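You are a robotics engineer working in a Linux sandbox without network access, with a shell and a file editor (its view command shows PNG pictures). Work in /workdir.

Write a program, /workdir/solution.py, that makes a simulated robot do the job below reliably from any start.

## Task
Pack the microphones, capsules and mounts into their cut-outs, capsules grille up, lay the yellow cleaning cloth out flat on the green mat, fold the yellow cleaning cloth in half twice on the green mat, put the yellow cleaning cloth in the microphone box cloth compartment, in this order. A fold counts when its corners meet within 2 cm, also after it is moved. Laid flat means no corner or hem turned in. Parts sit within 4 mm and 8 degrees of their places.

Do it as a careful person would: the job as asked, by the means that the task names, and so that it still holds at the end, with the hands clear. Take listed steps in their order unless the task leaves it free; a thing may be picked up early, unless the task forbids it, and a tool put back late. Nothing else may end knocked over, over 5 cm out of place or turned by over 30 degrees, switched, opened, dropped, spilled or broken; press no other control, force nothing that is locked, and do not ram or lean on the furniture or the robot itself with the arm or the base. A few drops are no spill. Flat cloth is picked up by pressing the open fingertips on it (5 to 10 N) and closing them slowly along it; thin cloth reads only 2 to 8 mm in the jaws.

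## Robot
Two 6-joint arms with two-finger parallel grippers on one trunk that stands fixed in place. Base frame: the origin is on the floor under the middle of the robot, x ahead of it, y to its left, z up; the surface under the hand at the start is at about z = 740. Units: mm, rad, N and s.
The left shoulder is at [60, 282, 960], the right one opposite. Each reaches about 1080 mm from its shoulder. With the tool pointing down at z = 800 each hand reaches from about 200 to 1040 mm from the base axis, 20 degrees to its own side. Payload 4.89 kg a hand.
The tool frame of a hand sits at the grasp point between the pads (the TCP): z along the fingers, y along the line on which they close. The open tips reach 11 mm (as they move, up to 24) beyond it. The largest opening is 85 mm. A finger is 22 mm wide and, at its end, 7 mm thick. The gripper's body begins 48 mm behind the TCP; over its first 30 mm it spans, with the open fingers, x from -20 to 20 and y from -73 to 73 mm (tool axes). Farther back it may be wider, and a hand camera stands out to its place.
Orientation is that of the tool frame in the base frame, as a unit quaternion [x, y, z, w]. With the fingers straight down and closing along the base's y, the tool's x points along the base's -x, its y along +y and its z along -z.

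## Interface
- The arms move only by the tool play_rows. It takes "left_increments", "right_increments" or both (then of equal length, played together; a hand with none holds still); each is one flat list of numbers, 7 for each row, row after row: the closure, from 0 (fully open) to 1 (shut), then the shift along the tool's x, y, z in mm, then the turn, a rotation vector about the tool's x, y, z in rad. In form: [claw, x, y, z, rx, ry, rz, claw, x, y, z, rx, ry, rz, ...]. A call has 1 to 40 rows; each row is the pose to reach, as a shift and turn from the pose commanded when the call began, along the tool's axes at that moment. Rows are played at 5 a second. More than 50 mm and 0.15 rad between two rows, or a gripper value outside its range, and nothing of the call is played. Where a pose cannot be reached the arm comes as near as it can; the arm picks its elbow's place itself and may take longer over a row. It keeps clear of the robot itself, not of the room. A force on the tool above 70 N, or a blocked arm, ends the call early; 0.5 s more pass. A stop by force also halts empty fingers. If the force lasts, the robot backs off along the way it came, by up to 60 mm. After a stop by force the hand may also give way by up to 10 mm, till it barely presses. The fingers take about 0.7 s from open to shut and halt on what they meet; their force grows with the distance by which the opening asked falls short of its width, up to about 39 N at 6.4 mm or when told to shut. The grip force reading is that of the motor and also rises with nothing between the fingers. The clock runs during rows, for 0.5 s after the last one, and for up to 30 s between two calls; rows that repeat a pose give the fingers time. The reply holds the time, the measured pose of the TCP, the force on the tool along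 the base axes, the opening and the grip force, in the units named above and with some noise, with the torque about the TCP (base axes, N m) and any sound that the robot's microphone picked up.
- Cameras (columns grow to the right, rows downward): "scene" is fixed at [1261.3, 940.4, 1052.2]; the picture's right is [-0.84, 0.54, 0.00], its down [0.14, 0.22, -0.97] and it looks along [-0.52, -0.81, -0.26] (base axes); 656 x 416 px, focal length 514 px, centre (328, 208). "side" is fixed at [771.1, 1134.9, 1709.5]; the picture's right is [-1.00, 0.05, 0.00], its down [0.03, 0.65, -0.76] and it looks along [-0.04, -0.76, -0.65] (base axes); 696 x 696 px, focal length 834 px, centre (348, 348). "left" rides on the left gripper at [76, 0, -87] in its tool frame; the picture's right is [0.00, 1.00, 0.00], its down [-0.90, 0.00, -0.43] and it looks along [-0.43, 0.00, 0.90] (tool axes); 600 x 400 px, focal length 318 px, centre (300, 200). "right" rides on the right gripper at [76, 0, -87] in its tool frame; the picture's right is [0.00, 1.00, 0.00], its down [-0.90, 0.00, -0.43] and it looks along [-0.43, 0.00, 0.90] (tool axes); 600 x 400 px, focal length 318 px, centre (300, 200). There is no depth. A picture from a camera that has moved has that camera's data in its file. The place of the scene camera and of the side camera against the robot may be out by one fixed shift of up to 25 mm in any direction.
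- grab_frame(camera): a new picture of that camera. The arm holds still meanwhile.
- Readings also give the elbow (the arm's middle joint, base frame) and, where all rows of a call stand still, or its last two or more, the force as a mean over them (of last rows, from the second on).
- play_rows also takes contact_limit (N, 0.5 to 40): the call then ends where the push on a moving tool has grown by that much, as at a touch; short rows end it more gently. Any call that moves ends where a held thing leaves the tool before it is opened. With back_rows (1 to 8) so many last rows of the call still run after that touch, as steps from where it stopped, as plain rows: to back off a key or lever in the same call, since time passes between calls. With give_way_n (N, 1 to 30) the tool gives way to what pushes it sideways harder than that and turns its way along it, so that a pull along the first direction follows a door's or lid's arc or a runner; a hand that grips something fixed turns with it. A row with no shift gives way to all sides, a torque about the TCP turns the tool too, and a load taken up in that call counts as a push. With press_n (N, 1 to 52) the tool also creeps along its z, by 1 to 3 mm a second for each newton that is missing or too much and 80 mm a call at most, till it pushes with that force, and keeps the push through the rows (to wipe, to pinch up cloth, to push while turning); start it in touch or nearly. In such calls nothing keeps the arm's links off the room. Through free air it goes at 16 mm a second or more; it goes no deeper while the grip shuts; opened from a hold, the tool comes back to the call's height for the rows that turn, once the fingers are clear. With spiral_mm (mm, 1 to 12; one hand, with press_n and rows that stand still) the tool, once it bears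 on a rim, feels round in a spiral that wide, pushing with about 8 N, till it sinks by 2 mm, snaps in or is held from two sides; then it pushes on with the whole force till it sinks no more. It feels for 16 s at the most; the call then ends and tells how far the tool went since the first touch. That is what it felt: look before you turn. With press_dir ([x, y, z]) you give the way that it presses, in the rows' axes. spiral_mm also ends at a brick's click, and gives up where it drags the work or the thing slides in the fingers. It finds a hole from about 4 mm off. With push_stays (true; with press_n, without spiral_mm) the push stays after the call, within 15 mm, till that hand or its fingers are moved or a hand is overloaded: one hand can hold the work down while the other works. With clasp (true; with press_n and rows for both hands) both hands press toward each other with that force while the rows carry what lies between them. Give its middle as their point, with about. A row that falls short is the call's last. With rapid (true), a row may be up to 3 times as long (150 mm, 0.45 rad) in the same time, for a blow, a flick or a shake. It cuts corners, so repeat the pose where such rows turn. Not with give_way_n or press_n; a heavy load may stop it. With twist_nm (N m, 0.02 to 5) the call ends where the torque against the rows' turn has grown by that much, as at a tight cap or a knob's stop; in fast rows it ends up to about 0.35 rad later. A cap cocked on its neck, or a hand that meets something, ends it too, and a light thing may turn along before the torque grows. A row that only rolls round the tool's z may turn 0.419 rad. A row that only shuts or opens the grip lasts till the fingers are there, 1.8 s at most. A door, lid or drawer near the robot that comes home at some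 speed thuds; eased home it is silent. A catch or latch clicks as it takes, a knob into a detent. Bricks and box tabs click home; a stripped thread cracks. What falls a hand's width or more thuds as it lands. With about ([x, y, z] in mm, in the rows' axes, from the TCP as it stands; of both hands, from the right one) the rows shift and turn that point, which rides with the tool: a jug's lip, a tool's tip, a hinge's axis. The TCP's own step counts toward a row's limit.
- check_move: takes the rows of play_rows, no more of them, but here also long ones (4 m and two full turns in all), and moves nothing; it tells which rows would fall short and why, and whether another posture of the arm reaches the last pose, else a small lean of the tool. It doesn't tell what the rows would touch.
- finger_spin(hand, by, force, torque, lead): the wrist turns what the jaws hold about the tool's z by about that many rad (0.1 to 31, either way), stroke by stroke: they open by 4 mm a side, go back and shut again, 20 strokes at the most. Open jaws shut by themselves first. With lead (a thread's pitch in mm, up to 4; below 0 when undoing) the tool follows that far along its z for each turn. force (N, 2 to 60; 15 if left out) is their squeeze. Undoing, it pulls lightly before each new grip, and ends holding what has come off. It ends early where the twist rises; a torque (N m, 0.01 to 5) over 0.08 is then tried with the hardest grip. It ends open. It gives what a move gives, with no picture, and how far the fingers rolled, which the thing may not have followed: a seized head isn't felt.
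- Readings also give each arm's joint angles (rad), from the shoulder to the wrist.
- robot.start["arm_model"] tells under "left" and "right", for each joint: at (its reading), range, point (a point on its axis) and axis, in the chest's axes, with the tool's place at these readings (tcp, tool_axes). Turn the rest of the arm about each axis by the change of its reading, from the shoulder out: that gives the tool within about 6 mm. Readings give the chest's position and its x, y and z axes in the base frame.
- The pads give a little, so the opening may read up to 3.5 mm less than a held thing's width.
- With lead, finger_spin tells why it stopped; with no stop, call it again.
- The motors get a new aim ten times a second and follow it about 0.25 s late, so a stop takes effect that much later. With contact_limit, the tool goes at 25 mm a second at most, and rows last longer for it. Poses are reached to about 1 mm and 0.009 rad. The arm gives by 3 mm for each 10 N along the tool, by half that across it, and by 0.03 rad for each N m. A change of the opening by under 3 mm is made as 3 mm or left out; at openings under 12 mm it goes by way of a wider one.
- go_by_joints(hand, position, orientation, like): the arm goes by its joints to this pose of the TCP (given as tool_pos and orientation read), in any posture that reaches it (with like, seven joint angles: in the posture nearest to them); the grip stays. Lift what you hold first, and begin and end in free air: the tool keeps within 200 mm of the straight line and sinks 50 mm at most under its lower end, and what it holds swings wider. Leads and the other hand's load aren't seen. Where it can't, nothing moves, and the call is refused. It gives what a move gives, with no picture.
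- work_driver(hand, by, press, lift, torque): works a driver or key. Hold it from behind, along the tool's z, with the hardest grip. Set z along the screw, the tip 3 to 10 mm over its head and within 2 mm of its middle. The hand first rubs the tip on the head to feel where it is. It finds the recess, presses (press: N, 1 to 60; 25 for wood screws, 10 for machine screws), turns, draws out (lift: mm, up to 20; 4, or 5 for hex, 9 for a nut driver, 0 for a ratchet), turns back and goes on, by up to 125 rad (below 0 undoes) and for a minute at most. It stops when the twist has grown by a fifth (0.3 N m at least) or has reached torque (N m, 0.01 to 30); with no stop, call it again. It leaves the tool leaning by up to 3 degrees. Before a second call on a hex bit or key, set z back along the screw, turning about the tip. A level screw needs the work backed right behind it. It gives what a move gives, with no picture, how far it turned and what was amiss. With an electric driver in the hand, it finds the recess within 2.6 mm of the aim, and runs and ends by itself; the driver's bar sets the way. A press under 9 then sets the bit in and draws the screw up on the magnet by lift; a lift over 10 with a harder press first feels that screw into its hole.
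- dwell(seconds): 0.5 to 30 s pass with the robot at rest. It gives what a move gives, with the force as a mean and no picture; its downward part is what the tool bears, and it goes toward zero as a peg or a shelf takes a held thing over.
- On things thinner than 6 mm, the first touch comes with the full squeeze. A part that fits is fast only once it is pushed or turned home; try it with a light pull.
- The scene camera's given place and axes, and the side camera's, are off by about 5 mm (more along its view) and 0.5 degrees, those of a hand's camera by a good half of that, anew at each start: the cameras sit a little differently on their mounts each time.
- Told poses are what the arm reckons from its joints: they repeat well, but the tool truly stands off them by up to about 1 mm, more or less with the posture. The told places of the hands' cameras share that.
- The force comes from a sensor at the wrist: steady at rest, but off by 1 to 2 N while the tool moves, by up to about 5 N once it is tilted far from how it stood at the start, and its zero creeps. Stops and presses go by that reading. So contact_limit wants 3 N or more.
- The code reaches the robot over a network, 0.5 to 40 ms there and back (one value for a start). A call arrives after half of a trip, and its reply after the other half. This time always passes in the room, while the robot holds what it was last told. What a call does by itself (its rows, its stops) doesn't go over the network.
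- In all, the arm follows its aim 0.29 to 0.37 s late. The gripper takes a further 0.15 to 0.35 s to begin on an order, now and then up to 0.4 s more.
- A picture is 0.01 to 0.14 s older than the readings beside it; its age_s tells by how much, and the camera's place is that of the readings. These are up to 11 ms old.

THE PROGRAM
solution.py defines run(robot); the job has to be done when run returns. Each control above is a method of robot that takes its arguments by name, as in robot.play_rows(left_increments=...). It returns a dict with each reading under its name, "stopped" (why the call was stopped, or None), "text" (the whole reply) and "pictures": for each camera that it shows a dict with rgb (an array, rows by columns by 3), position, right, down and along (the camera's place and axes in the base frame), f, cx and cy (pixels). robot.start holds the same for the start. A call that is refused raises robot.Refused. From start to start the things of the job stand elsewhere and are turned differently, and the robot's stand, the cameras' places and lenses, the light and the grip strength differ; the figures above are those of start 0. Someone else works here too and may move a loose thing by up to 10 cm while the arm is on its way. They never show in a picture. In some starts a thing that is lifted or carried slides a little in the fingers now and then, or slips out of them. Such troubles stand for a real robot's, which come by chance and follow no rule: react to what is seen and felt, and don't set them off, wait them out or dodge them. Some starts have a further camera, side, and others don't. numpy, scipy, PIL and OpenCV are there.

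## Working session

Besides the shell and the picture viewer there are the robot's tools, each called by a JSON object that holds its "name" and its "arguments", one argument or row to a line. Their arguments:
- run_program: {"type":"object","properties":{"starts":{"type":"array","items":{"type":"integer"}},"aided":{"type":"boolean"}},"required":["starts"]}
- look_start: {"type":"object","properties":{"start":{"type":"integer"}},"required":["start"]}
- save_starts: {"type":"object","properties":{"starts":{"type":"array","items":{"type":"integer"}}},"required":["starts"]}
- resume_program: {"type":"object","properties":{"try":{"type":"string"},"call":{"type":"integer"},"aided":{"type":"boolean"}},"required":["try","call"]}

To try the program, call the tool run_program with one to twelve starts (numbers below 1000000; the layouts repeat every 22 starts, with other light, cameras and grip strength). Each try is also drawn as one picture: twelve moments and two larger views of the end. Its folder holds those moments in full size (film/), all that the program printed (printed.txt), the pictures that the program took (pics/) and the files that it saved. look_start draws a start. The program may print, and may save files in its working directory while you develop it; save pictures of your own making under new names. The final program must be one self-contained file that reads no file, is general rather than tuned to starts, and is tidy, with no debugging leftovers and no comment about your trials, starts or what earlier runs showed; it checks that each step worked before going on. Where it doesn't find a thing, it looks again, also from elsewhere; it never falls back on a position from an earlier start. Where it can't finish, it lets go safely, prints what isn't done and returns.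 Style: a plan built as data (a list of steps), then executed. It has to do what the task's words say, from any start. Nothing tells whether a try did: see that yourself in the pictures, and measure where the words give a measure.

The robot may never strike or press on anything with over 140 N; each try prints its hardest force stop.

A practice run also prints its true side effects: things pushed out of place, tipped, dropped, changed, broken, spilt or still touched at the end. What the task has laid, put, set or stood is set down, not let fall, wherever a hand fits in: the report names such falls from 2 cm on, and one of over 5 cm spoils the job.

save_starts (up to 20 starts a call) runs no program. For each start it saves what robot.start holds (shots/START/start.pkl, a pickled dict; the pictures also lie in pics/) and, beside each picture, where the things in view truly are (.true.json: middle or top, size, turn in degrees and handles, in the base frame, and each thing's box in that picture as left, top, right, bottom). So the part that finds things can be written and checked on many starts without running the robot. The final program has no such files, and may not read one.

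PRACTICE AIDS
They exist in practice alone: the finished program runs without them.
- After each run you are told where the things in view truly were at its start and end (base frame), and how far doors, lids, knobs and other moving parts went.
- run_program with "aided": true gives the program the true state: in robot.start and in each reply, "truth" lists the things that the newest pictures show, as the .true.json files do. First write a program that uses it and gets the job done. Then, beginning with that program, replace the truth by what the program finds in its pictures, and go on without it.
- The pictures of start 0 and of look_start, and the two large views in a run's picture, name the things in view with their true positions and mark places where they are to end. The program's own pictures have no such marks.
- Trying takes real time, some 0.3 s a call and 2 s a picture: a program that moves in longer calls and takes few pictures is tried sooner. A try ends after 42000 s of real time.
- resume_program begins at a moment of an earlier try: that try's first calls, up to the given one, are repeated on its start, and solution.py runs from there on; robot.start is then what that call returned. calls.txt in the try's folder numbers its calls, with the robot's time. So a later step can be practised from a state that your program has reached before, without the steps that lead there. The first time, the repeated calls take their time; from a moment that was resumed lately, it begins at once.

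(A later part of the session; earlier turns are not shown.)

```bash
cd /workdir; cat fin/i_fold.py fin/j_plan.py
```

```text
# ---------------------------------------------------------------- folding and stowing

RIDGE, TWO_LAYERS, FOUR_LAYERS = 1.2, 1.2, 2.15       # the least openings of fingers that hold these
HALF = 148.5                      # the width of the halved cloth, with its rounded crease
CREASE = -189.0                   # the mat's y at which the first crease is to lie
SCOOP = -0.85                     # the hands' tilt at the table's edge
OVER_EDGE = (-40, 60, 78.0)       # steps of the lower fingers: high before the table's edge,
BEFORE_EDGE = (-40, -45, 78.0)    # and low enough to pass under the jutting cloth
STAND = 110.0                     # the plate that bears the arms reaches so far ahead of them

# A point of the fingertips' course. The hand's body is tipped by `tilt` toward `line`, the direction of the closing line.
Station = namedtuple("Station", "point line tilt opening", defaults=[0.0])


def length_of(corners):
    near_right, far_right, far_left, near_left = corners
    return np.linalg.norm(far_right + far_left - near_right - near_left) / 2


def on_toe(toe, axes, opening):
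    """The pose of a tilted hand in which the pad of its lower finger ends at this point."""
    return toe + axes[:, 1] * np.sign(axes[2, 1]) * opening / 2 + axes[:, 2] * shortening(opening), axes, opening


class Folder(ClothHands):
    """Folds the cloth and stows it.

    A pinch from above takes the top layer alone. So it serves for the first fold only;
    after that the cloth is slid a little over the table's edge and taken there by its faces.
    It is carried to the box by the side with its four corners, so that these stay together.
    """

    corners = None            # of the folded cloth as it was last seen, near right first

    def look(self, oblong):
        square = quadrangle(self.scene.see_cloth(*((360.0, 3.0, np.pi / 2) if oblong else (300.0, 5.0))), self.scene.mat)
        self.corners = np.array([corner.point for corner in square])
        return square

    def check_fold(self, length):
        """Looks whether the folded cloth has this length, and its width and full corners."""
        square = self.look(length > HALF)
        excess = np.array([corner.lengths[0] for corner in square]) - [length, HALF, length, HALF]
        log("MEASURED", excess, [round(corner.gap, 1) for corner in square])
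        if excess.max() > 9 or excess.min() < -12 or max(corner.gap for corner in square) > 12:
            raise Halt("the cloth's sides and corners do not meet as they should")

    def fold_once(self):
        """Pinches up the middle line, so that both halves hang down together, and draws them down on their side."""
        scene, way = self.scene, self.mat_axis(-1)
        corners = [corner.point for corner in quadrangle(scene.last_outline, scene.mat)]
        right, left = (corners[0] + corners[1]) / 2, (corners[2] + corners[3]) / 2
        middle = scene.on_mat(max(self.front() + 140, -20), CREASE + 15, 2 * LAYER + 0.7)
        along, length = unit(left - right), length_of(corners) / 2 - 20
        line = angle_of(along) + np.pi / 2
        twist, inward = wrap(angle_of(way) - line), {"left": -along, "right": along}
        allowance = -0.8 * LAYER * heading(line)          # the upper half has the longer way round the crease
        spots = {"left": left - along * 17 + allowance, "right": right + along * 17 + allowance}

        def courses(tips):
            ends = {hand: middle + turn(UP * twist) @ at(tip - (left + right) / 2 - 1.5 * inward[hand], 0) for hand, tip in tips.items()}
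            return {hand: descent(end, way, length, self.run_up(ends, way, length)) for hand, end in ends.items()}

        grips = self.plan({hand: [Hold(spot, line, 40.0)] for hand, spot in spots.items()}, twist, courses(spots))
        if grips is None:
            raise Halt("the hands can't reach the line of the fold")
        ways = courses({hand: grip.tip for hand, grip in grips.items()})
        tops = {hand: course[0] + UP * 15 for hand, course in ways.items()}
        if not (self.pinch(grips, 1, 0.0, RIDGE) and self.hoist(grips, tops, tops["left"][2] - TABLE, 28.0) and self.carry(grips, ways, 25.0)):
            raise Halt("the hands lost the cloth")
        self.sweep(grips, {hand: course[-1] for hand, course in ways.items()}, 36.0)
        scene.cloth = middle - 60 * way
        self.check_fold(2 * HALF)

    def poses_along(self, courses):
        """For each hand the poses at its stations, all with one lean, which is as small as its reach allows; or None."""
        options = {hand: [] for hand in courses}
        for (hand, course), side, lean in itertools.product(courses.items(), (1, -1), np.arange(-0.6, 0.71, 0.05)):
            arm = self.arms[hand]
            poses = [(point, tilted(tool_down(line + side * np.pi / 2, side * lean), heading(line), tilt), opening)
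                     for point, line, tilt, opening in course]
            rolls = np.array([arm.posture(*pose[:2])[1] for pose in poses])
            if all(arm.reaches(*pose[:2], 3.0) for pose in poses) and abs(np.diff(rolls)).max() < 2.0:
                if room_at_box(self.scene.box, np.concatenate([arm.body(*pose) for pose in poses])) > 0:
                    options[hand].append((lean ** 2 + 0.01 * abs(rolls).max(), poses))
        for choice in sorted(itertools.product(*options.values()), key=lambda choice: sum(cost for cost, _ in choice)):
            poses = {hand: option[1] for hand, option in zip(options, choice)}
            if self.rig.gap(poses) > 4:
                log("POSES", [round(cost ** 0.5, 2) for cost, _ in choice])
                return poses
        return None

    def slide(self, courses):
        """Presses the open fingertips on the cloth at the first of their stations, and slides it along the others."""
        rig = self.rig
        poses = self.poses_along({hand: [course[0]._replace(point=course[0].point + UP * 68)] + course for hand, course in courses.items()})
        if poses is None:
            raise Halt("the hands can't reach the folded cloth")
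        must(rig.move(**{hand: [self.raised(hand), over] + [self.low(hand, at(spot, TABLE + rise), axes, opening) for rise in (25, 12, 4, 4)]
                         for hand, (over, (spot, axes, opening), *_) in poses.items()}))
        rig.play({hand: [(self.arms[hand].tip + spot - own[1][0], axes, opening) for spot, axes, opening in own[1:2] * 7 + own[1:] + own[-1:] * 2]
                  for hand, own in poses.items()}, press_n=6)
        rig.move(step=15, **{hand: [(self.arms[hand].tip + UP * rise,) for rise in (10, 70)] for hand in poses})

    def slide_to_edge(self, length, overhang):
        """Slides the cloth of this length till it juts so far over the table's edge."""
        scene = self.scene
        goal = scene.on_mat(scene.edge - overhang + length, CREASE + HALF / 2)
        for attempt in range(5):
            near_right, far_right, far_left, near_left = self.corners
            if abs(np.linalg.norm(far_left - far_right) - HALF) > 14 or not -overhang < length_of(self.corners) - length < 10:
                break
            far, axis = (far_right + far_left) / 2, unit(far_right + far_left - near_right - near_left)
            twist = wrap(scene.mat[2] - angle_of(axis))
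            log("SLIDE", (within(scene.mat, far) - within(scene.mat, goal))[:2], round(np.degrees(twist), 1))
            if (abs(within(scene.mat, far) - within(scene.mat, goal))[:2] < [4 + attempt, 6 + attempt]).all() and abs(twist) < 0.05:
                return
            offsets = {hand: corner - far - axis * (length - overhang - 42) + np.cross(UP, axis) * inset + UP * 12
                       for hand, corner, inset in (("left", far_left, -20), ("right", far_right, 20))}
            count = 3 + int(np.linalg.norm(goal - far) / 14 + 8 * abs(twist))
            self.slide({hand: [Station(point, scene.mat[2], 0.0, 40.0) for point in np.linspace(far + offset, goal + turn(UP * twist) @ offset, count)]
                        for hand, offset in offsets.items()})
            scene.cloth = goal - self.mat_axis() * length / 2
            self.look(length > 1.5 * HALF)
        raise Halt("the cloth does not slide to the table's edge as it is")

    def turn_round(self):
        """Turns the folded cloth to the left on the mat, so that its four corners come to the near side."""
        scene, (near_right, far_right, far_left, near_left) = self.scene, self.corners
        start, goal = self.corners.mean(0), scene.on_mat(scene.edge + 115, CREASE + HALF / 2 + 15)
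        twist = wrap(scene.mat[2] + np.pi / 2 - angle_of(far_right + far_left - near_right - near_left))
        lines = angle_of(far_left - near_right) + np.linspace(0, twist, 24)
        self.slide({"left": [Station(middle + 10 * heading(line) + UP * 12, line, 0.0, FULL_OPEN)
                             for middle, line in zip(np.linspace(start, goal, 24), lines)]})
        scene.cloth = goal
        self.check_fold(HALF)

    def scoop(self, y):
        """The stations at which a hand comes down before the table's edge, reaches under the jutting cloth and holds it."""
        scene = self.scene
        return [Station(scene.on_mat(scene.edge + x, y, z), scene.mat[2], SCOOP, opening)
                for x, z, opening in ((-20, 85, 70.0), (-20, -15, 70.0), (22, -15, 70.0), (-6, 4, 0.0))]

    def move_toes(self, poses, hands, *steps, step=12, hold=0):
        """Moves the lower fingers' ends through the steps (ahead, up, opening), measured from where they are to hold the cloth."""
        ahead, ways = self.mat_axis(), {}
        for hand in hands:
            toe, axes, _ = poses[hand][3]
            ways[hand] = [on_toe(toe + ahead * (x - 11 * abs(axes[:, 0] @ ahead)) + UP * z, axes, opening) for x, z, opening in steps]
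        return self.rig.move(step=step, hold=hold, **ways)

    def take(self, poses, hands, least):
        """Raises the jutting cloth on the lower fingers and shuts the upper ones on it; tells whether they hold enough."""
        rising = [(2, -32, 70.0), (-7, -20, 62.0), (-8, -8, 48.0)] + [(0, 0, opening) for opening in (36, 28, 20, 13, GATHERED)]
        if self.move_toes(poses, hands, (2, -45, 78.0), hold=1) or self.move_toes(poses, hands, *rising, step=8):
            return False
        self.shut(hands)
        log("EDGE", [(hand, self.rig.read(hand, "opening"), self.rig.read(hand, "grip_force")) for hand in hands])
        return all(self.holds(hand, least) for hand in hands)

    def back_out(self, poses, hands):
        self.move_toes(poses, hands, (0, 0, 36.0), (-24, -6, 60.0), (-40, -20, 70.0), BEFORE_EDGE)

    def take_halved(self, poses):
        return self.take(poses, HANDS, TWO_LAYERS)

    def take_quartered(self, poses):
        """Four layers droop far, so the right hand goes first; by lifting the crease it lifts the loose corners for the left one."""
        for _ in range(3 * self.take(poses, ["right"], FOUR_LAYERS)):
            if self.take(poses, ["left"], FOUR_LAYERS) and not self.layer_hangs(poses):
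                return True
            self.back_out(poses, ["left"])
        return False

    def layer_hangs(self, poses):
        """Lifts the cloth a little, and looks whether a layer of it stays behind under the left fingers."""
        scene = self.scene
        self.bring({hand: [(own[3][0] + 4 * self.mat_axis() + UP * 15, own[3][1])] for hand, own in poses.items()})
        under = poses["left"][3][0] - 7 * self.mat_axis() - 8 * self.mat_axis(1)
        hue = Chart(scene.picture("left"), np.r_[under[:2], scene.mat[2]], 5.0, -10.0, 1.0).hue
        log("HANGS", np.percentile(hue[..., 1] - hue[..., 2], [10, 60, 90]).round(2).tolist())
        return np.mean(hue[..., 1] - hue[..., 2] > 0.23) > 0.3

    def take_at_edge(self, poses, take):
        """Brings the hands down before the table's edge and takes the cloth in this way; lets go again unless that works."""
        must(self.rig.move(**{hand: [self.raised(hand)] for hand in HANDS}) or self.move_toes(poses, HANDS, OVER_EDGE, BEFORE_EDGE, step=45))
        if take(poses):
            return True
        self.back_out(poses, [hand for hand, arm in self.arms.items() if arm.opening < BEFORE_EDGE[2]] or HANDS)
        self.move_toes(poses, HANDS, OVER_EDGE)
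        return False

    def bring(self, poses):
        if not self.follow(poses, 23.0):
            raise Halt("the hands lost the cloth")

    def release(self, way, opening):
        """Opens the upper fingers and draws the hands off the cloth's end, this way."""
        ways = {}
        for hand, arm in self.arms.items():
            tip = on_toe(arm.tip + UP, arm.axes, opening)[0]
            ways[hand] = [(tip, None, opening)] + [(tip + way * out + UP * rise,) for out, rise in ((20, 4), (30, 22), (30, 60))]
        self.rig.move(step=10, **ways)

    def fold_again(self):
        """Takes the halved cloth by its near end and brings that over to its far end."""
        scene, corners = self.scene, self.corners
        if scene.on_mat(scene.edge - 120, CREASE)[0] < self.arms["left"].base[0] + STAND:
            raise Hopeless("the robot's stand leaves the hands no room at the table's edge")
        lengths = {"left": np.linalg.norm(corners[2] - corners[3]), "right": np.linalg.norm(corners[1] - corners[0])}
        for overhang in (25.0, 31.0, 28.0):
            self.slide_to_edge(length_of(corners), overhang)
            near_right, far_right, far_left, near_left = within(scene.mat, self.corners)
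            sides = {"left": (near_left[1] - 12, far_left - [0, 11, 0]), "right": (near_right[1] + 12, far_right + [0, 13, 0])}
            poses = next(filter(None, (self.poses_along({hand: self.flip(*side, lengths[hand], tilt) for hand, side in sides.items()})
                                       for tilt in (0.5, 0.42, 0.35, 0.2))), None)
            if poses is None:
                raise Halt("the hands can't reach under the cloth")
            if self.take_at_edge(poses, self.take_halved):
                self.bring({hand: own[4:7] for hand, own in poses.items()})
                shift = self.drift()
                self.bring({hand: [(tip + share * shift, axes) for share, (tip, axes, _) in zip(
                    (0.5, 0.8, 1.0), own[7:9] + [self.low(hand, at(own[9][0], TABLE + 5.5), own[9][1])])] for hand, own in poses.items()})
                self.release(self.mat_axis(), 16.0)
                scene.cloth = self.corners[1:3].mean(0) - self.mat_axis() * HALF / 2
                return self.check_fold(HALF)
            self.look(True)
        raise Halt("the hands do not get both layers")

    def drift(self):
        """By how much the cloth has shifted as it was taken; seen at its far end, half way through the flip."""
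        scene, most = self.scene, 16
        chart = cloth_chart(scene.picture("left"), np.r_[self.corners[2, :2], scene.mat[2]], 90.0, 3.0, 1.0)
        before = cv2.fillPoly(np.zeros_like(chart.seen, np.float32), [np.int32(chart.cell(scene.last_outline).round())], 1.0)
        now = np.float32(chart.shows("yellow")) - chart.shows("green")
        shift = most - np.array(cv2.minMaxLoc(cv2.matchTemplate(before, now[most:-most, most:-most], cv2.TM_CCORR))[3])
        log("DRIFT", shift)
        return turn(UP * scene.mat[2]) @ at(shift * (abs(shift) > (3, 4)) * (abs(shift) < most), 0)

    def flip(self, y, far, length, tilt):
        """The stations that bring the near end of a side of this length, taken at this y, to its far end; the last is for letting go."""
        scene, start = self.scene, self.scene.edge - 5.5
        end = 2 * far[0] - length - start - 5
        hinge, radius = (start + end) / 2 + 6, (end - start) / 2 - 8
        arc = [(hinge - radius * np.cos(angle), radius * np.sin(angle), angle / np.pi, leaning)
               for angle, leaning in ((0.39, -0.6), (1.03, -0.3), (1.57, 0.0), (2.1, tilt / 2), (2.65, tilt))]
        return self.scoop(y) + [Station(scene.on_mat(x, y + share * (far[1] - y), z), scene.mat[2], leaning)
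                                for x, z, share, leaning in arc + [(end, 14, 1.0, tilt), (end + 24, 36, 1.0, tilt)]]

    def stow(self):
        """Takes the folded cloth by the side with its corners, lets it hang and draws it into the compartment."""
        scene, length = self.scene, length_of(self.corners)
        for overhang in (27.5, 31.0, 25.0):
            self.slide_to_edge(length, overhang)
            scene.inspect()
            ways = [heading(scene.box[2] + quarter * np.pi / 2) for quarter in range(4)]
            costs = [abs(wrap(angle_of(way) - scene.mat[2] - np.pi - 0.7)) + more for way, more in zip(ways, (0.0, 0.9, 0.0, 0.6))]
            plans = ((ways[index], self.poses_along(self.into_box(ways[index], tilt)))
                     for tilts in ((0.52, 0.42), (0.3, 0.62)) for index in np.argsort(costs) for tilt in tilts)
            way, poses = next((plan for plan in plans if plan[1]), (None, None))
            if poses is None:
                raise Halt("the hands can't bring the cloth to the box")
            log("STOW", round(np.degrees(wrap(angle_of(way) - scene.mat[2] - np.pi))), round(np.degrees(angle_of(way) - scene.box[2])) % 360, round(poses["left"][-1][1][2, 1], 2))
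            if self.take_at_edge(poses, self.take_quartered):
                scene.cloth = at(compartment_of(scene.box), TABLE)
                self.bring({hand: own[4:-1] for hand, own in poses.items()})
                self.release(way, 36.0)
                return self.check_stowed()
            self.look(False)
        raise Halt("the hands do not get all layers")

    def into_box(self, way, tilt):
        """For each hand the stations from the table's edge into the compartment, leading this way; the last is for letting go."""
        scene, ahead, corners = self.scene, self.scene.mat[2], within(self.scene.mat, self.corners)
        length, twist = corners[1:3, 0].mean() - scene.edge + 3, wrap(angle_of(way) - ahead - np.pi)
        y, half = (corners[3, 1] + corners[0, 1]) / 2, (corners[3, 1] - corners[0, 1]) / 2 - 15
        end = placed(scene.box, [0, COMPARTMENT + 6, FLOOR + 14]) + way * (length - HALF / 2 - 4)
        above, *down = descent(end, way, length, 85)
        swing = np.linspace(scene.on_mat(scene.edge + 100, y, length + 25), above + UP * 25, 5)
        middle = [Station(scene.on_mat(scene.edge + 20, y, 50), ahead, -0.6)]
        middle += [Station(point, ahead + share * twist, -tilt) for point, share in zip(swing, np.linspace(0, 1, 5))]
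        middle += [Station(point, ahead + twist, -tilt) for point in down]
        middle += [Station(end + way * 14 + UP * 14, ahead + twist, -tilt, 36.0)]
        return {hand: self.scoop(y + side * half) + [station._replace(point=station.point + side * half * heading(station.line + np.pi / 2))
                                                     for station in middle] for hand, side in zip(HANDS, (1, -1))}

    def check_stowed(self):
        """Looks whether the cloth lies within the compartment and is still as small as it was folded."""
        for attempt in range(3):
            picture = self.scene.inspect(attempt)
            compartment = compartment_of(self.scene.box)
            outline, whole = yellow_area(picture, compartment, height=FLOOR + 6)
            if outline is not None and whole:
                size = cv2.minAreaRect(np.float32(outline[:, :2]))[1]
                log("STOWED", np.array(size), round(clearance(outline, compartment, COMPARTMENT_HALF).max(), 1), round(area_of(outline) / HALF ** 2, 2))
                if clearance(outline, compartment, COMPARTMENT_HALF).max() < 4 and HALF - 25 < min(size) and max(size) < HALF + 13:
                    return
        raise Halt("the cloth does not lie folded in its compartment")


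# ---------------------------------------------------------------- the plan

Step = namedtuple("Step", "name action tries back_to", defaults=[3, None])       # after a failure, work goes on at `back_to` or here


def make_plan(scene, packer, flattener, folder):
    packing = [Step(f"pack {kind} {number}", partial(packer.pack, kind, index))
               for kind in ("microphone", "capsule", "mount") for number, index in ((1, 1), (2, 0))]
    flatten = "lay the cloth out flat"
    return [
        Step("find the box", scene.locate_box),
        *packing,
        Step("check the packed parts", packer.check, 3, packing[0].name),
        Step("find the mat", scene.locate_mat),
        Step("slide the box off the mat", packer.park_box),
        Step("find the table's edge", scene.locate_edge),
        Step(flatten, flattener.flatten, 6),
        Step("fold the cloth in half", folder.fold_once, 8, flatten),
        Step("fold it in half again", folder.fold_again, 6, flatten),
        Step("turn its corners to the front", folder.turn_round, 6, flatten),
        Step("put it in its compartment", folder.stow, 6, flatten),
        Step("check the packed parts again", packer.check, 1),
    ]


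def execute(plan, failures, recover):
    """Does the steps in their order, going back where one fails; returns those that are left undone."""
    names, tries, index = [step.name for step in plan], [step.tries for step in plan], 0
    while index < len(plan) and all(tries):
        step = plan[index]
        try:
            log("STEP", step.name)
            step.action()
            index += 1
        except failures as reason:
            print(f"{step.name}: {reason}")
            log("FAILED", step.name, reason)
            tries[index] = 0 if isinstance(reason, Hopeless) else tries[index] - 1
            if tries[index]:
                index = names.index(step.back_to or step.name)
            with suppress(*failures):
                recover()
    return names[index:]


def run(robot):
    scene = Scene(robot)
    packer, flattener, folder = Packer(scene), Flattener(scene), Folder(scene)

    def let_go():
        if scene.edge is None:
            for hand in HANDS:
                packer.let_go(hand, max(scene.arms[hand].opening, 36.0))
        else:
            folder.set_down()

    tidying = [Step("slide the box back", packer.return_box),
               Step("clear the hands", lambda: scene.go("left", *scene.rest_pose("left")))]
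    failures = (Halt, robot.Refused, ValueError, IndexError, cv2.error)       # the last three from shapes that can't be fitted
    undone = [name for plan in (make_plan(scene, packer, flattener, folder), tidying) for name in execute(plan, failures, let_go)]
    print("Not done: " + "; ".join(undone) if undone else "All steps are done.")
```

```bash
cd /workdir; cat fin/d_cloth.py fin/dev.py; cat fake6.py
```

```text
# ---------------------------------------------------------------- the mat and the cloth

MAT_HALF = (185.0, 200.0)         # the mat's x points away from the robot, its y to the left
SIDE = 292.0                      # of the square cloth


def find_mat(picture, around):
    """Pose of the mat and the share of its edge that the picture confirms."""
    def pattern(x, y):
        beyond = np.maximum(abs(x) - MAT_HALF[0], abs(y) - MAT_HALF[1])
        return [(beyond < 0) - 3.0 * ((beyond > 0) & (beyond < 30)), -3.0 * (beyond < 0)]

    pose = match(picture, around, 250, 0.0, ("green", "wood"), pattern, 0.2)
    if pose is None:
        return None, 0.0
    outline = np.array(rectangle((0, 0), MAT_HALF, 10, 20, (0, 0), "red"))
    fits = [fit_outline([picture], outline, pose + [0, 0, yaw], (12, 6, 3))[:2] for yaw in (0, np.pi / 2)]
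    pose, share = max(fits, key=lambda fit: fit[1])
    return pose + [0, 0, np.pi * (heading(pose[2]) @ at(pose, 0) < 0)], share


def find_front_edge(picture, mat):
    """The mat's x at which the table ends before it, or None."""
    x, y = np.meshgrid(-MAT_HALF[0] - 5 - np.arange(150.0), np.arange(-MAT_HALF[1], MAT_HALF[1], 3.0))
    pixels = project(picture, placed(mat, np.dstack([x, y, 0 * x])))
    rgb = sample(picture["rgb"].astype(np.float32), pixels)
    rows = (in_sight(picture, pixels) & (rgb[..., 1] - rgb[..., 2] < 0.19 * rgb.sum(2)))[:, :60].all(1)
    if rows.sum() < 15:
        return None
    profile = np.median(rgb[rows], axis=0)
    change = np.linalg.norm(profile[4:] - profile[:-4], axis=1)
    first = np.argmax(change > 0.5 * change.max())
    return x[0, 2 + first + change[first:first + 6].argmax()] if change.max() > 30 else None


def cloth_chart(*view):
    """A chart in which overexposed cloth has its hue again; it is known by having less blue than the mat."""
    chart = Chart(*view)
    mat = chart.shows("green")
    blue = np.median(chart.rgb[mat, 2]) if mat.sum() > 500 else 180.0
    chart.hue[(chart.rgb[..., :2].min(2) > 240) & (chart.rgb[..., 2] < 0.88 * blue)] = (0.48, 0.39, 0.13)
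    return chart


def yellow_area(picture, around, half=450.0, height=1.0):
    """The outline of the largest yellow area as points 1 mm apart, and whether all of it is in sight."""
    chart = cloth_chart(picture, np.r_[around[:2], 0.0], half, height, half / 450.0)
    found = blobs(ndimage.binary_opening(chart.shows("yellow"), iterations=2), 1500)
    ground = chart.shows("green", "wood")
    if not found or not ground.any():
        return None, False
    red, green, blue = np.moveaxis(chart.hue, 2, 0)
    pale = chart.seen & (green - blue > np.median((green - blue)[ground]) + 0.05) & (red - green < 0.8 * (green - blue))
    yellow = np.any(found, axis=0)
    mask = blobs(ndimage.binary_closing(pale & ndimage.binary_dilation(yellow, iterations=40), iterations=2) | yellow, 1)[0]
    contour = max(cv2.findContours(mask.astype(np.uint8), cv2.RETR_EXTERNAL, cv2.CHAIN_APPROX_NONE)[0], key=len)
    points = chart.point(ndimage.gaussian_filter1d(contour[::-1, 0].astype(float), 1.0, axis=0, mode="wrap"))
    way = np.r_[0, np.cumsum(np.linalg.norm(np.diff(points, axis=0), axis=1))]
    points = np.stack([np.interp(np.arange(way[-1]), way, axis) for axis in points.T], 1)
    return points, not (mask & ~ndimage.binary_erosion(chart.seen, iterations=3)).any()


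def bare_table(picture, mat, box):
    """A chart round the mat, and its cells on which nothing but the box stands."""
    chart = Chart(picture, mat, 760.0, 0.0, 2.0)
    wood, light, warmth = chart.shows("wood"), chart.rgb.sum(2), cv2.blur(chart.hue[..., 0] - chart.hue[..., 2], (3, 3))
    beside = wood & (clearance(chart.points, box, BOX_HALF) < 100)
    bare = wood & (light > 0.5 * np.median(light[beside])) & (warmth > 0.7 * np.median(warmth[beside]))
    bare |= clearance(chart.points, mat, MAT_HALF) < 8
    solid = placed(box, [(x * BOX_HALF[0], y * BOX_HALF[1], z) for x in (-1, 1) for y in (-1, 1) for z in (0, RIM + 8)])
    hull = cv2.convexHull(chart.cell(on_level(picture, project(picture, solid), TABLE)).round().astype(np.int32))
    hidden = cv2.fillConvexPoly(np.zeros(bare.shape, np.uint8), hull, 1)
    return chart, bare & ~chart.shows("yellow") | ndimage.binary_dilation(hidden, iterations=4)


Corner = namedtuple("Corner", "point out angle gap hems lengths")


def straight_run(points):
    """A point on, the direction of and the length of the straight line with which these points begin."""
    best = None
    for count in range(20, len(points), 4):
        part = points[5:count]
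        middle = part.mean(0)
        along = np.linalg.svd(part - middle, full_matrices=False)[2][0]
        if best and abs((part - middle) @ np.cross(UP, along)).max() > 1.5 + 0.012 * count:
            break
        if count <= 40:
            line = middle, along * np.sign(along @ (part[-1] - part[0]))
        best = (*line, float(count))
    return best


def corners_of(outline):
    """The outline's tips; `gap` tells by how much a tip falls short of the point where its two sides meet."""
    before, after = np.roll(outline, 16, 0) - outline, np.roll(outline, -16, 0) - outline
    bend = np.pi - np.arctan2(np.cross(after, before)[:, 2], (after * before).sum(1)) % (2 * np.pi)
    corners = []
    for index in np.flatnonzero((bend > 0.6) & (bend == ndimage.maximum_filter1d(bend, 25, mode="wrap"))):
        ahead = np.roll(outline, -index, 0)
        (first, one, long_one), (second, other, long_other) = (straight_run(way[:330]) for way in (ahead, ahead[::-1]))
        meet = first + one * np.cross(second - first, other)[2] / max(np.cross(one, other)[2], 0.2)
        out = unit(np.cross(other - one, UP)) * -1.0
        gap = (meet - ahead[0]) @ out
        point = meet if np.linalg.norm(meet - ahead[0]) < 5 else ahead[0]
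        corners.append(Corner(point, out, np.arccos(np.clip(one @ other, -1, 1)), gap, (one, other), (long_one, long_other)))
    return corners


def edge_point(path, distance, sense):
    """The first point of the outline, walked in this sense, that lies so far from its beginning, as a tip that is no corner."""
    index = int(np.argmax(np.linalg.norm(path - path[0], axis=1) > distance))
    along = sense * unit(path[(index + 15) % len(path)] - path[index - 15])
    return Corner(path[index], np.cross(along, UP), np.pi, 0.0, (along, -along), (0.0, 0.0))


def trueness(corner):
    """From 0 to 1: how much the tip looks like a corner of the cloth itself."""
    square = np.exp(-((corner.angle - np.pi / 2) / 0.3) ** 2)
    sharp = np.exp(-(max(corner.gap - 2.0, 0.0) / 3.0) ** 2)
    return square * sharp * np.sqrt(np.minimum(corner.lengths, 80).sum() / 160)


def tip_of(outline, corner):
    """The middle of the outline's outermost part at this corner, and its width; a corner that is turned in has a wide one."""
    axes = np.array([corner.out, np.cross(UP, corner.out), UP])
    depth, across, level = axes @ outline.T
    across = across[depth > depth.max() - 7]
    return np.array([depth.max(), (across.min() + across.max()) / 2, level[0]]) @ axes, np.ptp(across)


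def area_of(outline):
    return abs(np.cross(outline - outline[0], np.roll(outline, 1, 0) - outline[0])[:, 2].sum()) / 2


def quadrangle(outline, mat):
    """Corners where the sides of an open or folded cloth meet: near right, far right, far left and near left."""
    flat = within(mat, outline)[:, :2]
    rough = cv2.boxPoints(cv2.minAreaRect(np.float32(flat)))
    rough = rough[np.argsort([angle_of(point - rough.mean(0)) for point in rough])]
    lines = []
    for start, end in zip(np.roll(rough, 1, 0), rough):
        length = np.linalg.norm(end - start)
        along, off = ((flat - start) @ axis for axis in (unit(end - start), unit(end - start)[::-1] * [-1, 1]))
        near = flat[(abs(along - length / 2) < length / 2 - 15) & (abs(off) < 45)]
        dx, dy, x, y = cv2.fitLine(np.float32(near if len(near) > 10 else [start, end]), cv2.DIST_HUBER, 1.5, 0.01, 0.01).ravel()
        lines.append(np.cross([x, y, 1.0], [x + dx, y + dy, 1.0]))
    meets = np.cross(lines, np.roll(lines, -1, 0))
    points = placed(mat, np.c_[meets[:, :2] / meets[:, 2:], np.zeros(4)])
    corners = []
    for point, *others in zip(points, np.roll(points, -1, 0), np.roll(points, 1, 0)):
        hems = [unit(other - point) for other in others]
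        out = -unit(hems[0] + hems[1])
        corners.append(Corner(point, out, np.arccos(hems[0] @ hems[1]), -((outline - point) @ out).max(),
                              hems, [np.linalg.norm(other - point) for other in others]))
    return corners


import pickle, time, traceback
np.set_printoptions(precision=1, suppress=True, linewidth=200, legacy='1.25')
_LOG = open("log.txt", "w")
def log(*a):
    print(*a, file=_LOG, flush=True)
class DevRobot:
    def __init__(s, robot):
        s.r = robot; s.start = dict(robot.start); s.start.setdefault('arm_model', {'left': {'point': [[60, 420, 0]]}, 'right': {'point': [[60, -420, 0]]}}); s.Refused = robot.Refused; s.n = 0; s.truth = robot.start.get("truth"); s.t = 0; s.last = robot.start; s.calls = 0
    def __getattr__(s, name):
        f = getattr(s.r, name)
        def g(**kw):
            r = f(**kw); s.calls += 1
            if r.get("truth"): s.truth = r["truth"]
            if "time" in r:
                rows = max([len(v) // 7 for k, v in kw.items() if k.endswith("_increments")] or [0])
                if r["time"] - s.t < rows / 5 and not r["stopped"]: log("EARLY", r["text"].replace("\n", " | ")[:1500])
                s.t = r["time"]; s.last = r
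                hs = [h for h in HANDS if h + "_increments" in kw]
                log(f"  #{s.calls} t={s.t} n={max([len(kw[h+'_increments'])//7 for h in hs] or [0])}", *[f"{h[0]} {r[h+'_tool_pos']} F{r[h+'_force']} o{r[h+'_opening']} g{r[h+'_grip_force']}" for h in hs], *([r["stopped"][:150]] if r["stopped"] else []), *[f"{k}: {v}" for k, v in r.items() if "sound" in k or "short" in k or "heard" in k])
            if name == "grab_frame":
                s.n += 1
                p = r["pictures"][kw["camera"]]
                d = {k: v for k, v in p.items() if k != "rgb"}
                d.update(png=cv2.imencode(".png", p["rgb"])[1], truth=r.get("truth"), reading={k: v for k, v in s.last.items() if k not in ("pictures", "text", "truth")}, call=s.calls)
                pickle.dump(d, open(f"p{s.n:03d}_{kw['camera']}.pkl", "wb"))
                c = s.thing("yellow cleaning cloth")
                log(f"  #{s.calls} pic p{s.n:03d} {kw['camera']}", *([np.array(c[0]["own_corners"]).astype(int).tolist(), c[0]["lies_open"], c[0]["top_z"]] if c and r.get("truth") else []))
            return r
        return g
    def thing(s, name):
        return [x for x in (s.truth or []) if x["name"] == name]
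WALL = [1e9]
def truth(scene):
    T=scene.rig.robot.thing('yellow cleaning cloth')
    return (within(scene.mat,np.array(T[0]['own_corners'],float)),T[0]['lies_open'],T[0]['top_z']-740) if T else (np.zeros((4,3)),0,0)
def stage(scene,name,outline=None):
    c,o,z=truth(scene)
    d=dict(name=name,pic=scene.rig.robot.n,t=scene.rig.robot.t,true=c.round().tolist(),open=o,top=z,spread=float(np.linalg.norm(c[:,None,:2]-c[:,:2],axis=2).max().round()),spread3=float(np.linalg.norm(c[:,None]-c,axis=2).max().round()))
    if outline is not None:
        q=quadrangle(outline,scene.mat); d.update(area=round(area_of(outline)/292**2,3),quad=[within(scene.mat,k.point)[:2].round().tolist() for k in q],gaps=[round(k.gap,1) for k in q])
    log('STAGE',d)
_see=Scene.see_cloth
def see(scene,height=540.,*a):
    if height>500 and scene.rig.robot.t>WALL[0]: raise KeyboardInterrupt
    o=_see(scene,height,*a); stage(scene,{540:'look',360:'fold1',300:'fold2'}[int(height)],o); return o
Scene.see_cloth=see
_cs=Folder.check_stowed
def cs(f):
    try: _cs(f)
    finally: stage(f.scene,'stowed')
Folder.check_stowed=cs
def peek(f,name,cam='scene'):
    f.rig.picture(cam); c,o,z=truth(f.scene); log('PEEK',name,f.rig.robot.n,c.round().tolist(),'sp',np.linalg.norm(c[:,None]-c,axis=2).max().round(),[within(f.scene.mat,a.tip).round().tolist() for a in f.arms.values()],[f.rig.read(h,'opening') for h in HANDS])
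_fo=Folder.follow
def fo(f,ways,step):
    if step==23.: peek(f,'gripped','left')
    r=_fo(f,ways,step)
    if step==23.: peek(f,'laid','left')
    return r
Folder.follow=fo
_run=run
def main(robot): _run(robot)
def run(robot):
    try: main(DevRobot(robot))
    except KeyboardInterrupt: print('out of time')
    except Exception as e: log(traceback.format_exc()); print('EXC',repr(e)[:100])
"""Dry run of the final-form program on a painted world."""
from fake2 import *
import time,re
from multiprocessing import Pool
def one(n):
    f=Fake2(int(n)); d=f'/tmp/f{n}'; os.makedirs(d,exist_ok=True); os.chdir(d); os.environ['W']='2.9'
    G={}; exec(compile(open('/workdir/solution.py').read(),'/workdir/solution.py','exec'),G); S,P,F,D=(G[k] for k in('Scene','Packer','Flattener','Folder'))
    def lb(j): j.box=f.box.copy(); j.errors['left']=np.zeros(6)
    def insp(j,a=0): f.box=j.box; return j.look('left',j.box,340)
    S.locate_box=lb; S.calibrate=lambda j,h:j.errors.setdefault(h,np.zeros(6)); S.inspect=insp; S.track_box=lambda j,p:True; P.pack=lambda j,a,b:None; P.check=lambda j:None; D.check_stowed=lambda j:None
    c=np.array(layout(n)['yellow cleaning cloth'][0]['own_corners'],float); heap=cv2.convexHull(np.float32(dv.within(f.mat,np.r_[c,[c[:3].mean(0)+[60,-10,0]]])[:,:2]))[:,0].astype(float)
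    see=S.see_cloth; k=[0]; x0=-110 if n==15 else -170; y0=-184
    def ear(i):
        s=square(x0,y0,294,294); p=s[i]; return np.array([*s[:i],p+.1*(s[i-1]-p),p+.1*(s[(i+1)%4]-p),*s[i+1:]])
    polys=[heap,np.array([(x0+230,-205),(x0+260,-60),(x0+200,190),(x0+60,30)],float),ear(2),ear(0),ear(1),square(x0,y0,294,294),square(max(x0+140,-20)-150,-190,299,149),square(-239,-189,299,149),square(-89,-189,149,149),square(-173,-174,149,149),square(-240,-189,143,149)]
    def see2(j,*a):
        f.poly=polys[min(k[0],10)]; k[0]+=1; return see(j,*a)
    S.see_cloth=see2
    pr=f.play_rows
    def pr2(**kw):
        st=None
        if kw.get('contact_limit')==3: kw['left_increments']=kw['left_increments'][:7*13]; st='touch'
        return dict(pr(**kw),stopped=st,left_grip_force=20,right_grip_force=20)
    f.play_rows=pr2; t=time.time()
    G['MOST_FAILURES']=1; G['run'](f); L=open('log.txt').read().split('\n'); out=[]
    for l in L:
        m=re.match(r'(SPREAD \S+ \S+|DRAW|FETCH \w+|POSES.*|STOW .*|edge.*|LOST.*|MEET.*|FAILED.*|Trace.*|  File.*|\w*Error.*|parking.*)',l)
        if m: out.append(m[1].replace('SPREAD ','S').replace('DRAPE True','D'))
    return f'{n} t={f.t:.0f} cpu={time.time()-t:.0f} '+'; '.join(out)[:600]
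if __name__=='__main__':
    with Pool(2) as p:
        for r in p.imap(one,[int(a) for a in sys.argv[1:]] or range(22)): print(r,flush=True)
```

```bash
cd /workdir; cat fin/e_scene.py; cat fin/b_vision.py
```

```text
# ---------------------------------------------------------------- looking

HOVER = 78.0                      # the open fingertips over the table, for a close look into the box


def must(stopped):
    if stopped:
        raise Halt(stopped)


class Scene:
    """Takes the hands' cameras round, and keeps where the box, the mat and the cloth were last seen."""

    def __init__(self, robot):
        self.rig = Rig(robot)
        self.arms = self.rig.arms
        self.errors = {}
        self.packed = set()
        self.box = self.mat = self.edge = self.cloth = self.last_outline = None

    def on_mat(self, x, y, z=0.0):
        return placed(self.mat, [x, y, z])

    def rest_pose(self, hand):
        base = self.arms[hand].base
        return at(base + [340.0, -0.1 * base[1], 0.0], TABLE + 300), tool_down(0.0), FULL_OPEN

    def make_room(self):
        """Moves the hands apart, the way that leaves the most room between the arms."""
        shifts = [{hand: [(arm.tip + sign * 70 * heading(angle) + 30 * UP, arm.axes, arm.opening)]
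                   for sign, (hand, arm) in zip((1, -1), self.arms.items())} for angle in np.arange(12) * np.pi / 6]
        for shift in sorted(shifts, key=self.rig.gap, reverse=True)[:3]:
            if not self.rig.move(**shift):
                return

    def travel(self, hand, tip, axes, opening):
        """Through free air to this pose, while the other hand goes to rest; tells whether it got there."""
        def move(names):
            ways = {}
            for name in names:
                arm, goal = self.arms[name], (tip, axes, opening) if name == hand else self.rest_pose(name)
                if name == hand or np.linalg.norm(goal[0] - arm.tip) > 10:
                    ways[name] = [(at(arm.tip, max(min(goal[0][2], TABLE + 110), arm.tip[2])),), goal]
            return ways and self.rig.move(hold=2, **ways)

        for least in (50, 150):
            if self.rig.gap({}) < least:
                self.make_room()
            for order in ([HANDS], [[other_than(hand)], [hand]], [[hand], [other_than(hand)]]):
                if not any(map(move, order)):
                    self.arms[hand].sync(self.rig.reply)
                    return True
        return False

    def go(self, hand, tip, axes, opening=FULL_OPEN):
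        if not self.travel(hand, tip, axes, opening):
            raise Halt(f"the {hand} hand is held up on its way")

    def picture(self, hand):
        picture = dict(self.rig.picture(hand), opening=self.arms[hand].opening)
        return remounted(picture, self.errors.get(hand, np.zeros(6)))

    def look(self, hand, target, height, yaw=None):
        """A picture from so high over the table, with the target in the middle of the free view."""
        arm = self.arms[hand]
        bearing = arm.bearing(at(target, 0))
        views = []
        for lean, lower in itertools.product(np.arange(-0.3, 0.61, 0.03), (0, 40, 80, 120, 200)):
            axes = turn(np.cross(heading(bearing), UP) * lean) @ tool_down(bearing if yaw is None else yaw, -0.1)
            ray = axes @ unit([-0.215, 0.0, 1.0])
            tip = at(target, TABLE) + ray * max(height - lower, 200) / ray[2] - axes @ CAMERA
            views.append((abs(lean) + lower / 250 + 9 * (not arm.reaches(tip, axes, 8.0)), tip, axes))
        _, tip, axes = min(views, key=lambda view: view[0])
        self.go(hand, tip, axes)
        return self.picture(hand)

    def scan(self):
        """Pictures of the table from high up near the robot, one after the other."""
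        for hand, yaw, lean in [("left", -0.4, 0.15), ("right", 0.3, 0.15), ("left", 0.4, 0.15),
                                ("right", -0.4, 0.15), ("left", -1.2, -0.2), ("left", 1.2, -0.2)]:
            self.go(hand, at(self.arms[hand].base * [1, 0.55, 1] + [440.0, 0, 0], TABLE + 430), tool_down(yaw, lean))
            yield self.picture(hand)

    def nearer_hand(self, point):
        return min(HANDS, key=lambda hand: np.linalg.norm(point[:2] - self.arms[hand].base[:2]) - 120 * (hand == "left"))

    def locate_box(self):
        for picture in self.scan():
            rough = find_box(picture, [650, 0], 600)
            if rough is None:
                continue
            near = self.look(self.nearer_hand(rough), rough, 400)
            rough = find_box(near, rough, 150)
            if rough is not None:
                box, share, _ = fit_outline([near], box_outline(self.packed), rough, (8, 4, 2))
                log("box", box, share)
                if share > 0.5:
                    self.box = box
                    return self.calibrate(self.nearer_hand(box))
        raise Halt("the box is not to be seen")

    def calibrate(self, hand):
        """Finds, once, how the hand's camera truly sits, from views of the box with the hand turned and shifted."""
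        if hand in self.errors:
            return
        arm, spot = self.arms[hand], placed(self.box, [0, -70, HOVER])
        ahead = heading(arm.bearing(spot))
        while arm.posture(spot, tool_down(0.0))[0] > arm.LONGEST - 25:
            spot = spot - 10 * ahead
        aside, pictures = 80 * np.cross(UP, ahead), []
        for shift, yaw in [(0, -1.7), (aside + 60 * UP, 0), (0, 0), (60 * UP - aside, 0), (0, 1.7)]:
            self.go(hand, spot + shift, tool_down(angle_of(ahead) + yaw))
            pictures.append(self.picture(hand))
        box, share, error = fit_outline(pictures, box_outline(self.packed), self.box, (14, 7, 3, 2), True)
        log("calib", hand, box[:2], np.degrees(box[2]).round(2), round(share, 2), error[:3], np.degrees(error[3:]).round(2).tolist())
        if share < 0.62:
            raise Halt("the views of the box do not agree")
        self.box, self.errors[hand] = box, error

    def track_box(self, picture):
        """Updates the box's pose; False if the picture does not show it where it was."""
        box, share, _ = fit_outline([picture], box_outline(self.packed), self.box, (5, 3, 2))
        log("track", (box - self.box)[:2], np.degrees(box[2] - self.box[2]).round(2), round(share, 2))
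        if share > 0.4:
            self.box = box
        return share > 0.4

    def inspect(self, attempt=0):
        """A picture of the whole box; each further attempt looks from elsewhere."""
        for _ in range(3):
            hand = min(self.errors, key=lambda name: np.linalg.norm(self.arms[name].base[:2] - self.box[:2]))
            bearing = self.arms[hand].bearing(at(self.box, 0))
            spot = placed(self.box, [0, (0, -70, 70)[attempt % 3], 0])
            picture = self.look(hand, spot, 375 + 40 * (attempt % 2), bearing + wrap(self.box[2] - bearing, np.pi))
            if self.track_box(picture):
                return picture
            self.locate_box()
        raise Halt("the box is not where it seemed to be")

    def locate_mat(self):
        if "left" not in self.errors:
            self.inspect()
            self.calibrate("left")
        for picture in self.scan():
            chart = Chart(picture, np.array([650.0, 0, 0]), 700.0, 0.0, 5.0)
            for green in blobs(chart.shows("green"), 400)[:1]:
                around = chart.points[green].mean(0)
                mat, share = find_mat(self.look("left", around, 560), around)
                log("mat", mat, share)
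                if share > 0.45:
                    self.mat = mat
                    return
        raise Halt("the mat is not to be seen")

    def locate_edge(self):
        for y, quarter in ((-50, 1), (60, 1), (-100, -1), (0, 2)):
            self.edge = find_front_edge(self.look("left", self.on_mat(-60, y), 360, self.mat[2] + quarter * np.pi / 2), self.mat)
            log("edge", self.edge)
            if self.edge is not None:
                return
        raise Halt("the table's edge is not to be seen")

    def see_cloth(self, height=540.0, level=1.0, swing=0.0):
        """The outline of the whole cloth, whose edge lies at this level, seen from so high above."""
        around = self.on_mat(0, 100) if self.cloth is None else self.cloth
        elsewhere = itertools.cycle([self.on_mat(0, 300), self.on_mat(200, 0), self.on_mat(-100, -200), at(self.box, TABLE)])
        for attempt in range(9):
            yaw = self.mat[2] + swing + (0.0, 0.7, -0.5)[attempt % 3]
            picture = self.look("left", around - height / 22 * heading(yaw), min(height + 35 * attempt, 680), yaw)
            outline, whole = yellow_area(picture, around, height=level)
            if outline is None:
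                around, height = next(elsewhere), max(height, 540.0)
                continue
            self.cloth = (outline.min(0) + outline.max(0)) / 2
            if whole and np.linalg.norm(self.cloth - around) < 120:
                self.last_outline = outline
                return outline
            around = self.cloth
        raise Halt("the cloth is not to be seen")


# ---------------------------------------------------------------- pictures

def project(picture, points):
    """Pixels at which the picture shows these points."""
    rel = np.asarray(points, float) - picture["position"]
    depth = np.maximum(rel @ picture["along"], 1e-3)
    return np.stack([picture["cx"] + picture["f"] * (rel @ picture["right"]) / depth,
                     picture["cy"] + picture["f"] * (rel @ picture["down"]) / depth], -1) - 0.5


def rays(picture, pixels):
    pixels = np.asarray(pixels, float) + 0.5
    return (picture["along"] + (pixels[..., :1] - picture["cx"]) / picture["f"] * picture["right"]
            + (pixels[..., 1:] - picture["cy"]) / picture["f"] * picture["down"])


def on_level(picture, pixels, z):
    """Where the rays through these pixels meet the level z."""
    ray = rays(picture, pixels)
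    return picture["position"] + ray * ((z - picture["position"][2]) / np.minimum(ray[..., 2:], -1e-3))


def remounted(picture, error):
    """The picture with its camera shifted and turned by this error of its mount."""
    axes = np.c_[picture["right"], picture["down"], picture["along"]]
    right, down, along = (axes @ turn(error[3:])).T
    return dict(picture, position=picture["position"] + axes @ error[:3], right=right, down=down, along=along)


def sample(image, pixels):
    pixels = np.asarray(pixels, np.float32)
    return cv2.remap(image, pixels[..., 0], pixels[..., 1], cv2.INTER_LINEAR, borderMode=cv2.BORDER_REPLICATE)


def in_sight(picture, pixels, border=2.0):
    """Which of these pixels lie in the picture and are not hidden by the fingers."""
    height, width = picture["rgb"].shape[:2]
    column, row = pixels[..., 0], pixels[..., 1]
    inside = (column > border) & (column < width - 1 - border) & (row > border) & (row < height - 1 - border)
    side, down = (column - picture["cx"]) / picture["f"], (row - picture["cy"]) / picture["f"]
    if picture.get("opening", FULL_OPEN) < FULL_OPEN - 1:
        return inside & (down < 0.04)
    return inside & ((down < 0.125) | (abs(side) < 0.31))


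def placed(pose, points):
    """Base-frame points from points given in the frame of a pose (x, y, yaw) on the table."""
    return np.asarray(points, float) @ turn(UP * pose[2]).T + at(pose, TABLE)


def within(pose, points):
    return (np.asarray(points, float) - at(pose, TABLE)) @ turn(UP * pose[2])


class Chart:
    """A picture redrawn as seen from straight above, true to scale at one height over the table."""

    def __init__(self, picture, pose, half, height=0.0, scale=2.0):
        self.pose, self.half, self.height, self.scale = pose, half, height, scale
        count = int(round(2 * half / scale)) + 1
        self.points = self.point(np.dstack(np.meshgrid(np.arange(count), np.arange(count))))
        pixels = project(picture, self.points)
        self.seen = in_sight(picture, pixels)
        self.rgb = sample(picture["rgb"].astype(np.float32), pixels)
        self.hue = self.rgb / (self.rgb.sum(2, keepdims=True) + 10.0)

    def point(self, cells):
        flat = np.asarray(cells, float) * self.scale - self.half
        return placed(self.pose, np.concatenate([flat, np.full_like(flat[..., :1], self.height)], -1))

    def cell(self, points):
        return (within(self.pose, points)[..., :2] + self.half) / self.scale

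    def shows(self, *colours):
        red, green, blue = np.moveaxis(self.hue, 2, 0)
        masks = {
            "blue": (blue - red > 0.09) & (blue - green > 0.03),
            "green": (green - red > 0.05) & (green - blue > 0.04),
            "yellow": (green - blue > 0.19) & (red > green),
            "brass": (green - blue > np.maximum(0.13, 0.07 + 0.8 * (red - green))) & (red > green),
            "wood": (red - blue > 0.09) & (green - blue > 0.025) & (green - blue < 0.17) & (red - green < 0.17),
            "grey": (abs(red - blue) < 0.08) & (abs(green - (red + blue) / 2) < 0.03),
        }
        return self.seen & np.any([masks[colour] for colour in colours], axis=0)


def match(picture, around, half, height, colours, pattern, least):
    """The pose round this point at which the pattern's weights, one layer for each colour, suit the picture best."""
    scale, reach = 5.0, 56
    chart = Chart(picture, np.r_[around[:2], 0.0], half + scale * reach, height, scale)
    layers = [chart.shows(*colour.split()).astype(np.float32) for colour in colours]
    grid = np.dstack(np.meshgrid(*[np.arange(-reach, reach + 1) * scale] * 2))
    best, pose = least, None
    for yaw in np.radians(np.arange(0, 360, 4)):
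        weights = np.float32(pattern(*np.moveaxis(grid @ turn(UP * yaw)[:2, :2], 2, 0)))
        score = sum(cv2.matchTemplate(layer, weight, cv2.TM_CCORR) for layer, weight in zip(layers, weights))
        _, top, _, cell = cv2.minMaxLoc(score / np.maximum(weights, 0).sum())
        if top > best:
            best, pose = top, np.r_[chart.point(np.add(cell, reach))[:2], yaw]
    return pose


def blobs(mask, least):
    """The connected parts of the mask with at least so many cells, largest first."""
    labels, _ = ndimage.label(mask)
    sizes = np.bincount(labels.ravel())[1:]
    return [labels == index + 1 for index in np.argsort(-sizes) if sizes[index] >= least]


# ---------------------------------------------------------------- outlines

SHADES = {"red": (1, 0, 0), "less red": (-1, 0, 0), "blue": (0, 0, 1), "warm": (0.5, 0, -0.5), "cool": (-0.7, 0, 0.7)}


def side(start, end, count, heights, shade):
    """Points of a straight edge with the outside to its right.

    Each is (x, y, normal x, normal y, height seen from outside, height seen from inside, shade),
    where the shade is the mix of colours that is stronger on the outside.
    """
    normal = np.cross(unit(at(np.subtract(end, start), 0)), UP)[:2]
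    return [(*point, *normal, *heights, *SHADES[shade]) for point in np.linspace(start, end, count)]


def rectangle(middle, half, inset, spacing, heights, shade):
    points = []
    for quarter in range(4):
        out, along = heading(quarter * np.pi / 2)[:2], heading((quarter + 1) * np.pi / 2)[:2]
        reach = abs(along) @ half - inset
        centre = np.add(middle, out * (abs(out) @ half))
        count = int(np.clip(2 * reach / spacing, 5, 12))
        points += side(centre - along * reach, centre + along * reach, count, heights, shade)
    return points


def circle(middle, radius, heights, shade, sense=1.0):
    normals = [heading(angle)[:2] for angle in np.arange(16) * np.pi / 8]
    return [(*(middle + radius * n), *(sense * n), *heights, *SHADES[shade]) for n in normals]


def find_edges(picture, outline, pose, reach):
    """For each point of the outline, the strongest fitting edge within `reach` pixels."""
    normals = np.c_[outline[:, 2:4], np.zeros(len(outline))]
    outside = ((within(pose, picture["position"])[:2] - outline[:, :2]) * outline[:, 2:4]).sum(1) > 0
    points = np.c_[outline[:, :2], np.where(outside, outline[:, 4], outline[:, 5])]
    pixels = project(picture, placed(pose, points))
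    along = project(picture, placed(pose, points + np.cross(UP, normals))) - pixels
    along /= np.linalg.norm(along, axis=1, keepdims=True)
    across = along[:, ::-1] * [-1, 1]
    across *= np.sign(((project(picture, placed(pose, points + normals)) - pixels) * across).sum(1))[:, None]
    offsets = np.arange(-reach - 1, reach + 1.01, 0.5)
    line = pixels[:, None] + offsets[:, None] * across[:, None]
    rgb = picture["rgb"].astype(np.float32)
    colours = sum(sample(rgb, line + shift * along[:, None]) for shift in (-1.5, 0, 1.5)) / 3
    profile = (colours * outline[:, None, 6:]).sum(2)
    rise = profile[:, 2:] - profile[:, :-2]
    peak = np.clip(rise.argmax(1), 1, rise.shape[1] - 2)
    before, top, after = (rise[np.arange(len(peak)), peak + shift] for shift in (-1, 0, 1))
    offset = offsets[peak + 1] + 0.25 * (before - after) / np.minimum(before - 2 * top + after, -1e-6)
    visible = in_sight(picture, pixels, reach + 3)
    found = visible & (top >= np.maximum(np.maximum(before, after), 0.045 * colours.mean((1, 2)) + 0.5))
    return points[found], (pixels + offset[:, None] * across)[found], across[found], visible.sum()


def tamed(misses):
    """Residuals in which the outliers count for little."""
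    return np.sign(misses) * np.sqrt(np.log1p(misses ** 2))


def fit_outline(pictures, outline, pose, reaches=(6, 3, 2), calibrate=False):
    """Pose of an outline that suits the pictures, the share of it confirmed, and the camera's error."""
    spread = np.array([20, 20, 0.3] + [2.0, 2.0, 4.0, 0.003, 0.003, 0.003] * calibrate)
    guess = np.r_[pose[:3], np.zeros(6 * calibrate)]
    value = guess

    def views(value):
        return [remounted(picture, value[3:]) for picture in pictures] if calibrate else pictures

    def misses(value, edges):
        return np.concatenate([((project(view, placed(value, points)) - pixels) * across).sum(1)
                               for view, (points, pixels, across, _) in zip(views(value), edges)])

    for reach in reaches:
        edges = [find_edges(view, outline, value, reach) for view in views(value)]
        value = optimize.least_squares(lambda v: np.r_[tamed(misses(v, edges) / (0.2 * reach)), (v - guess) / spread],
                                       value, x_scale=spread).x
    share = (abs(misses(value, edges)) < 1.0).sum() / max(sum(edge[3] for edge in edges), 12)
    return value[:3], share, value[3:]
```

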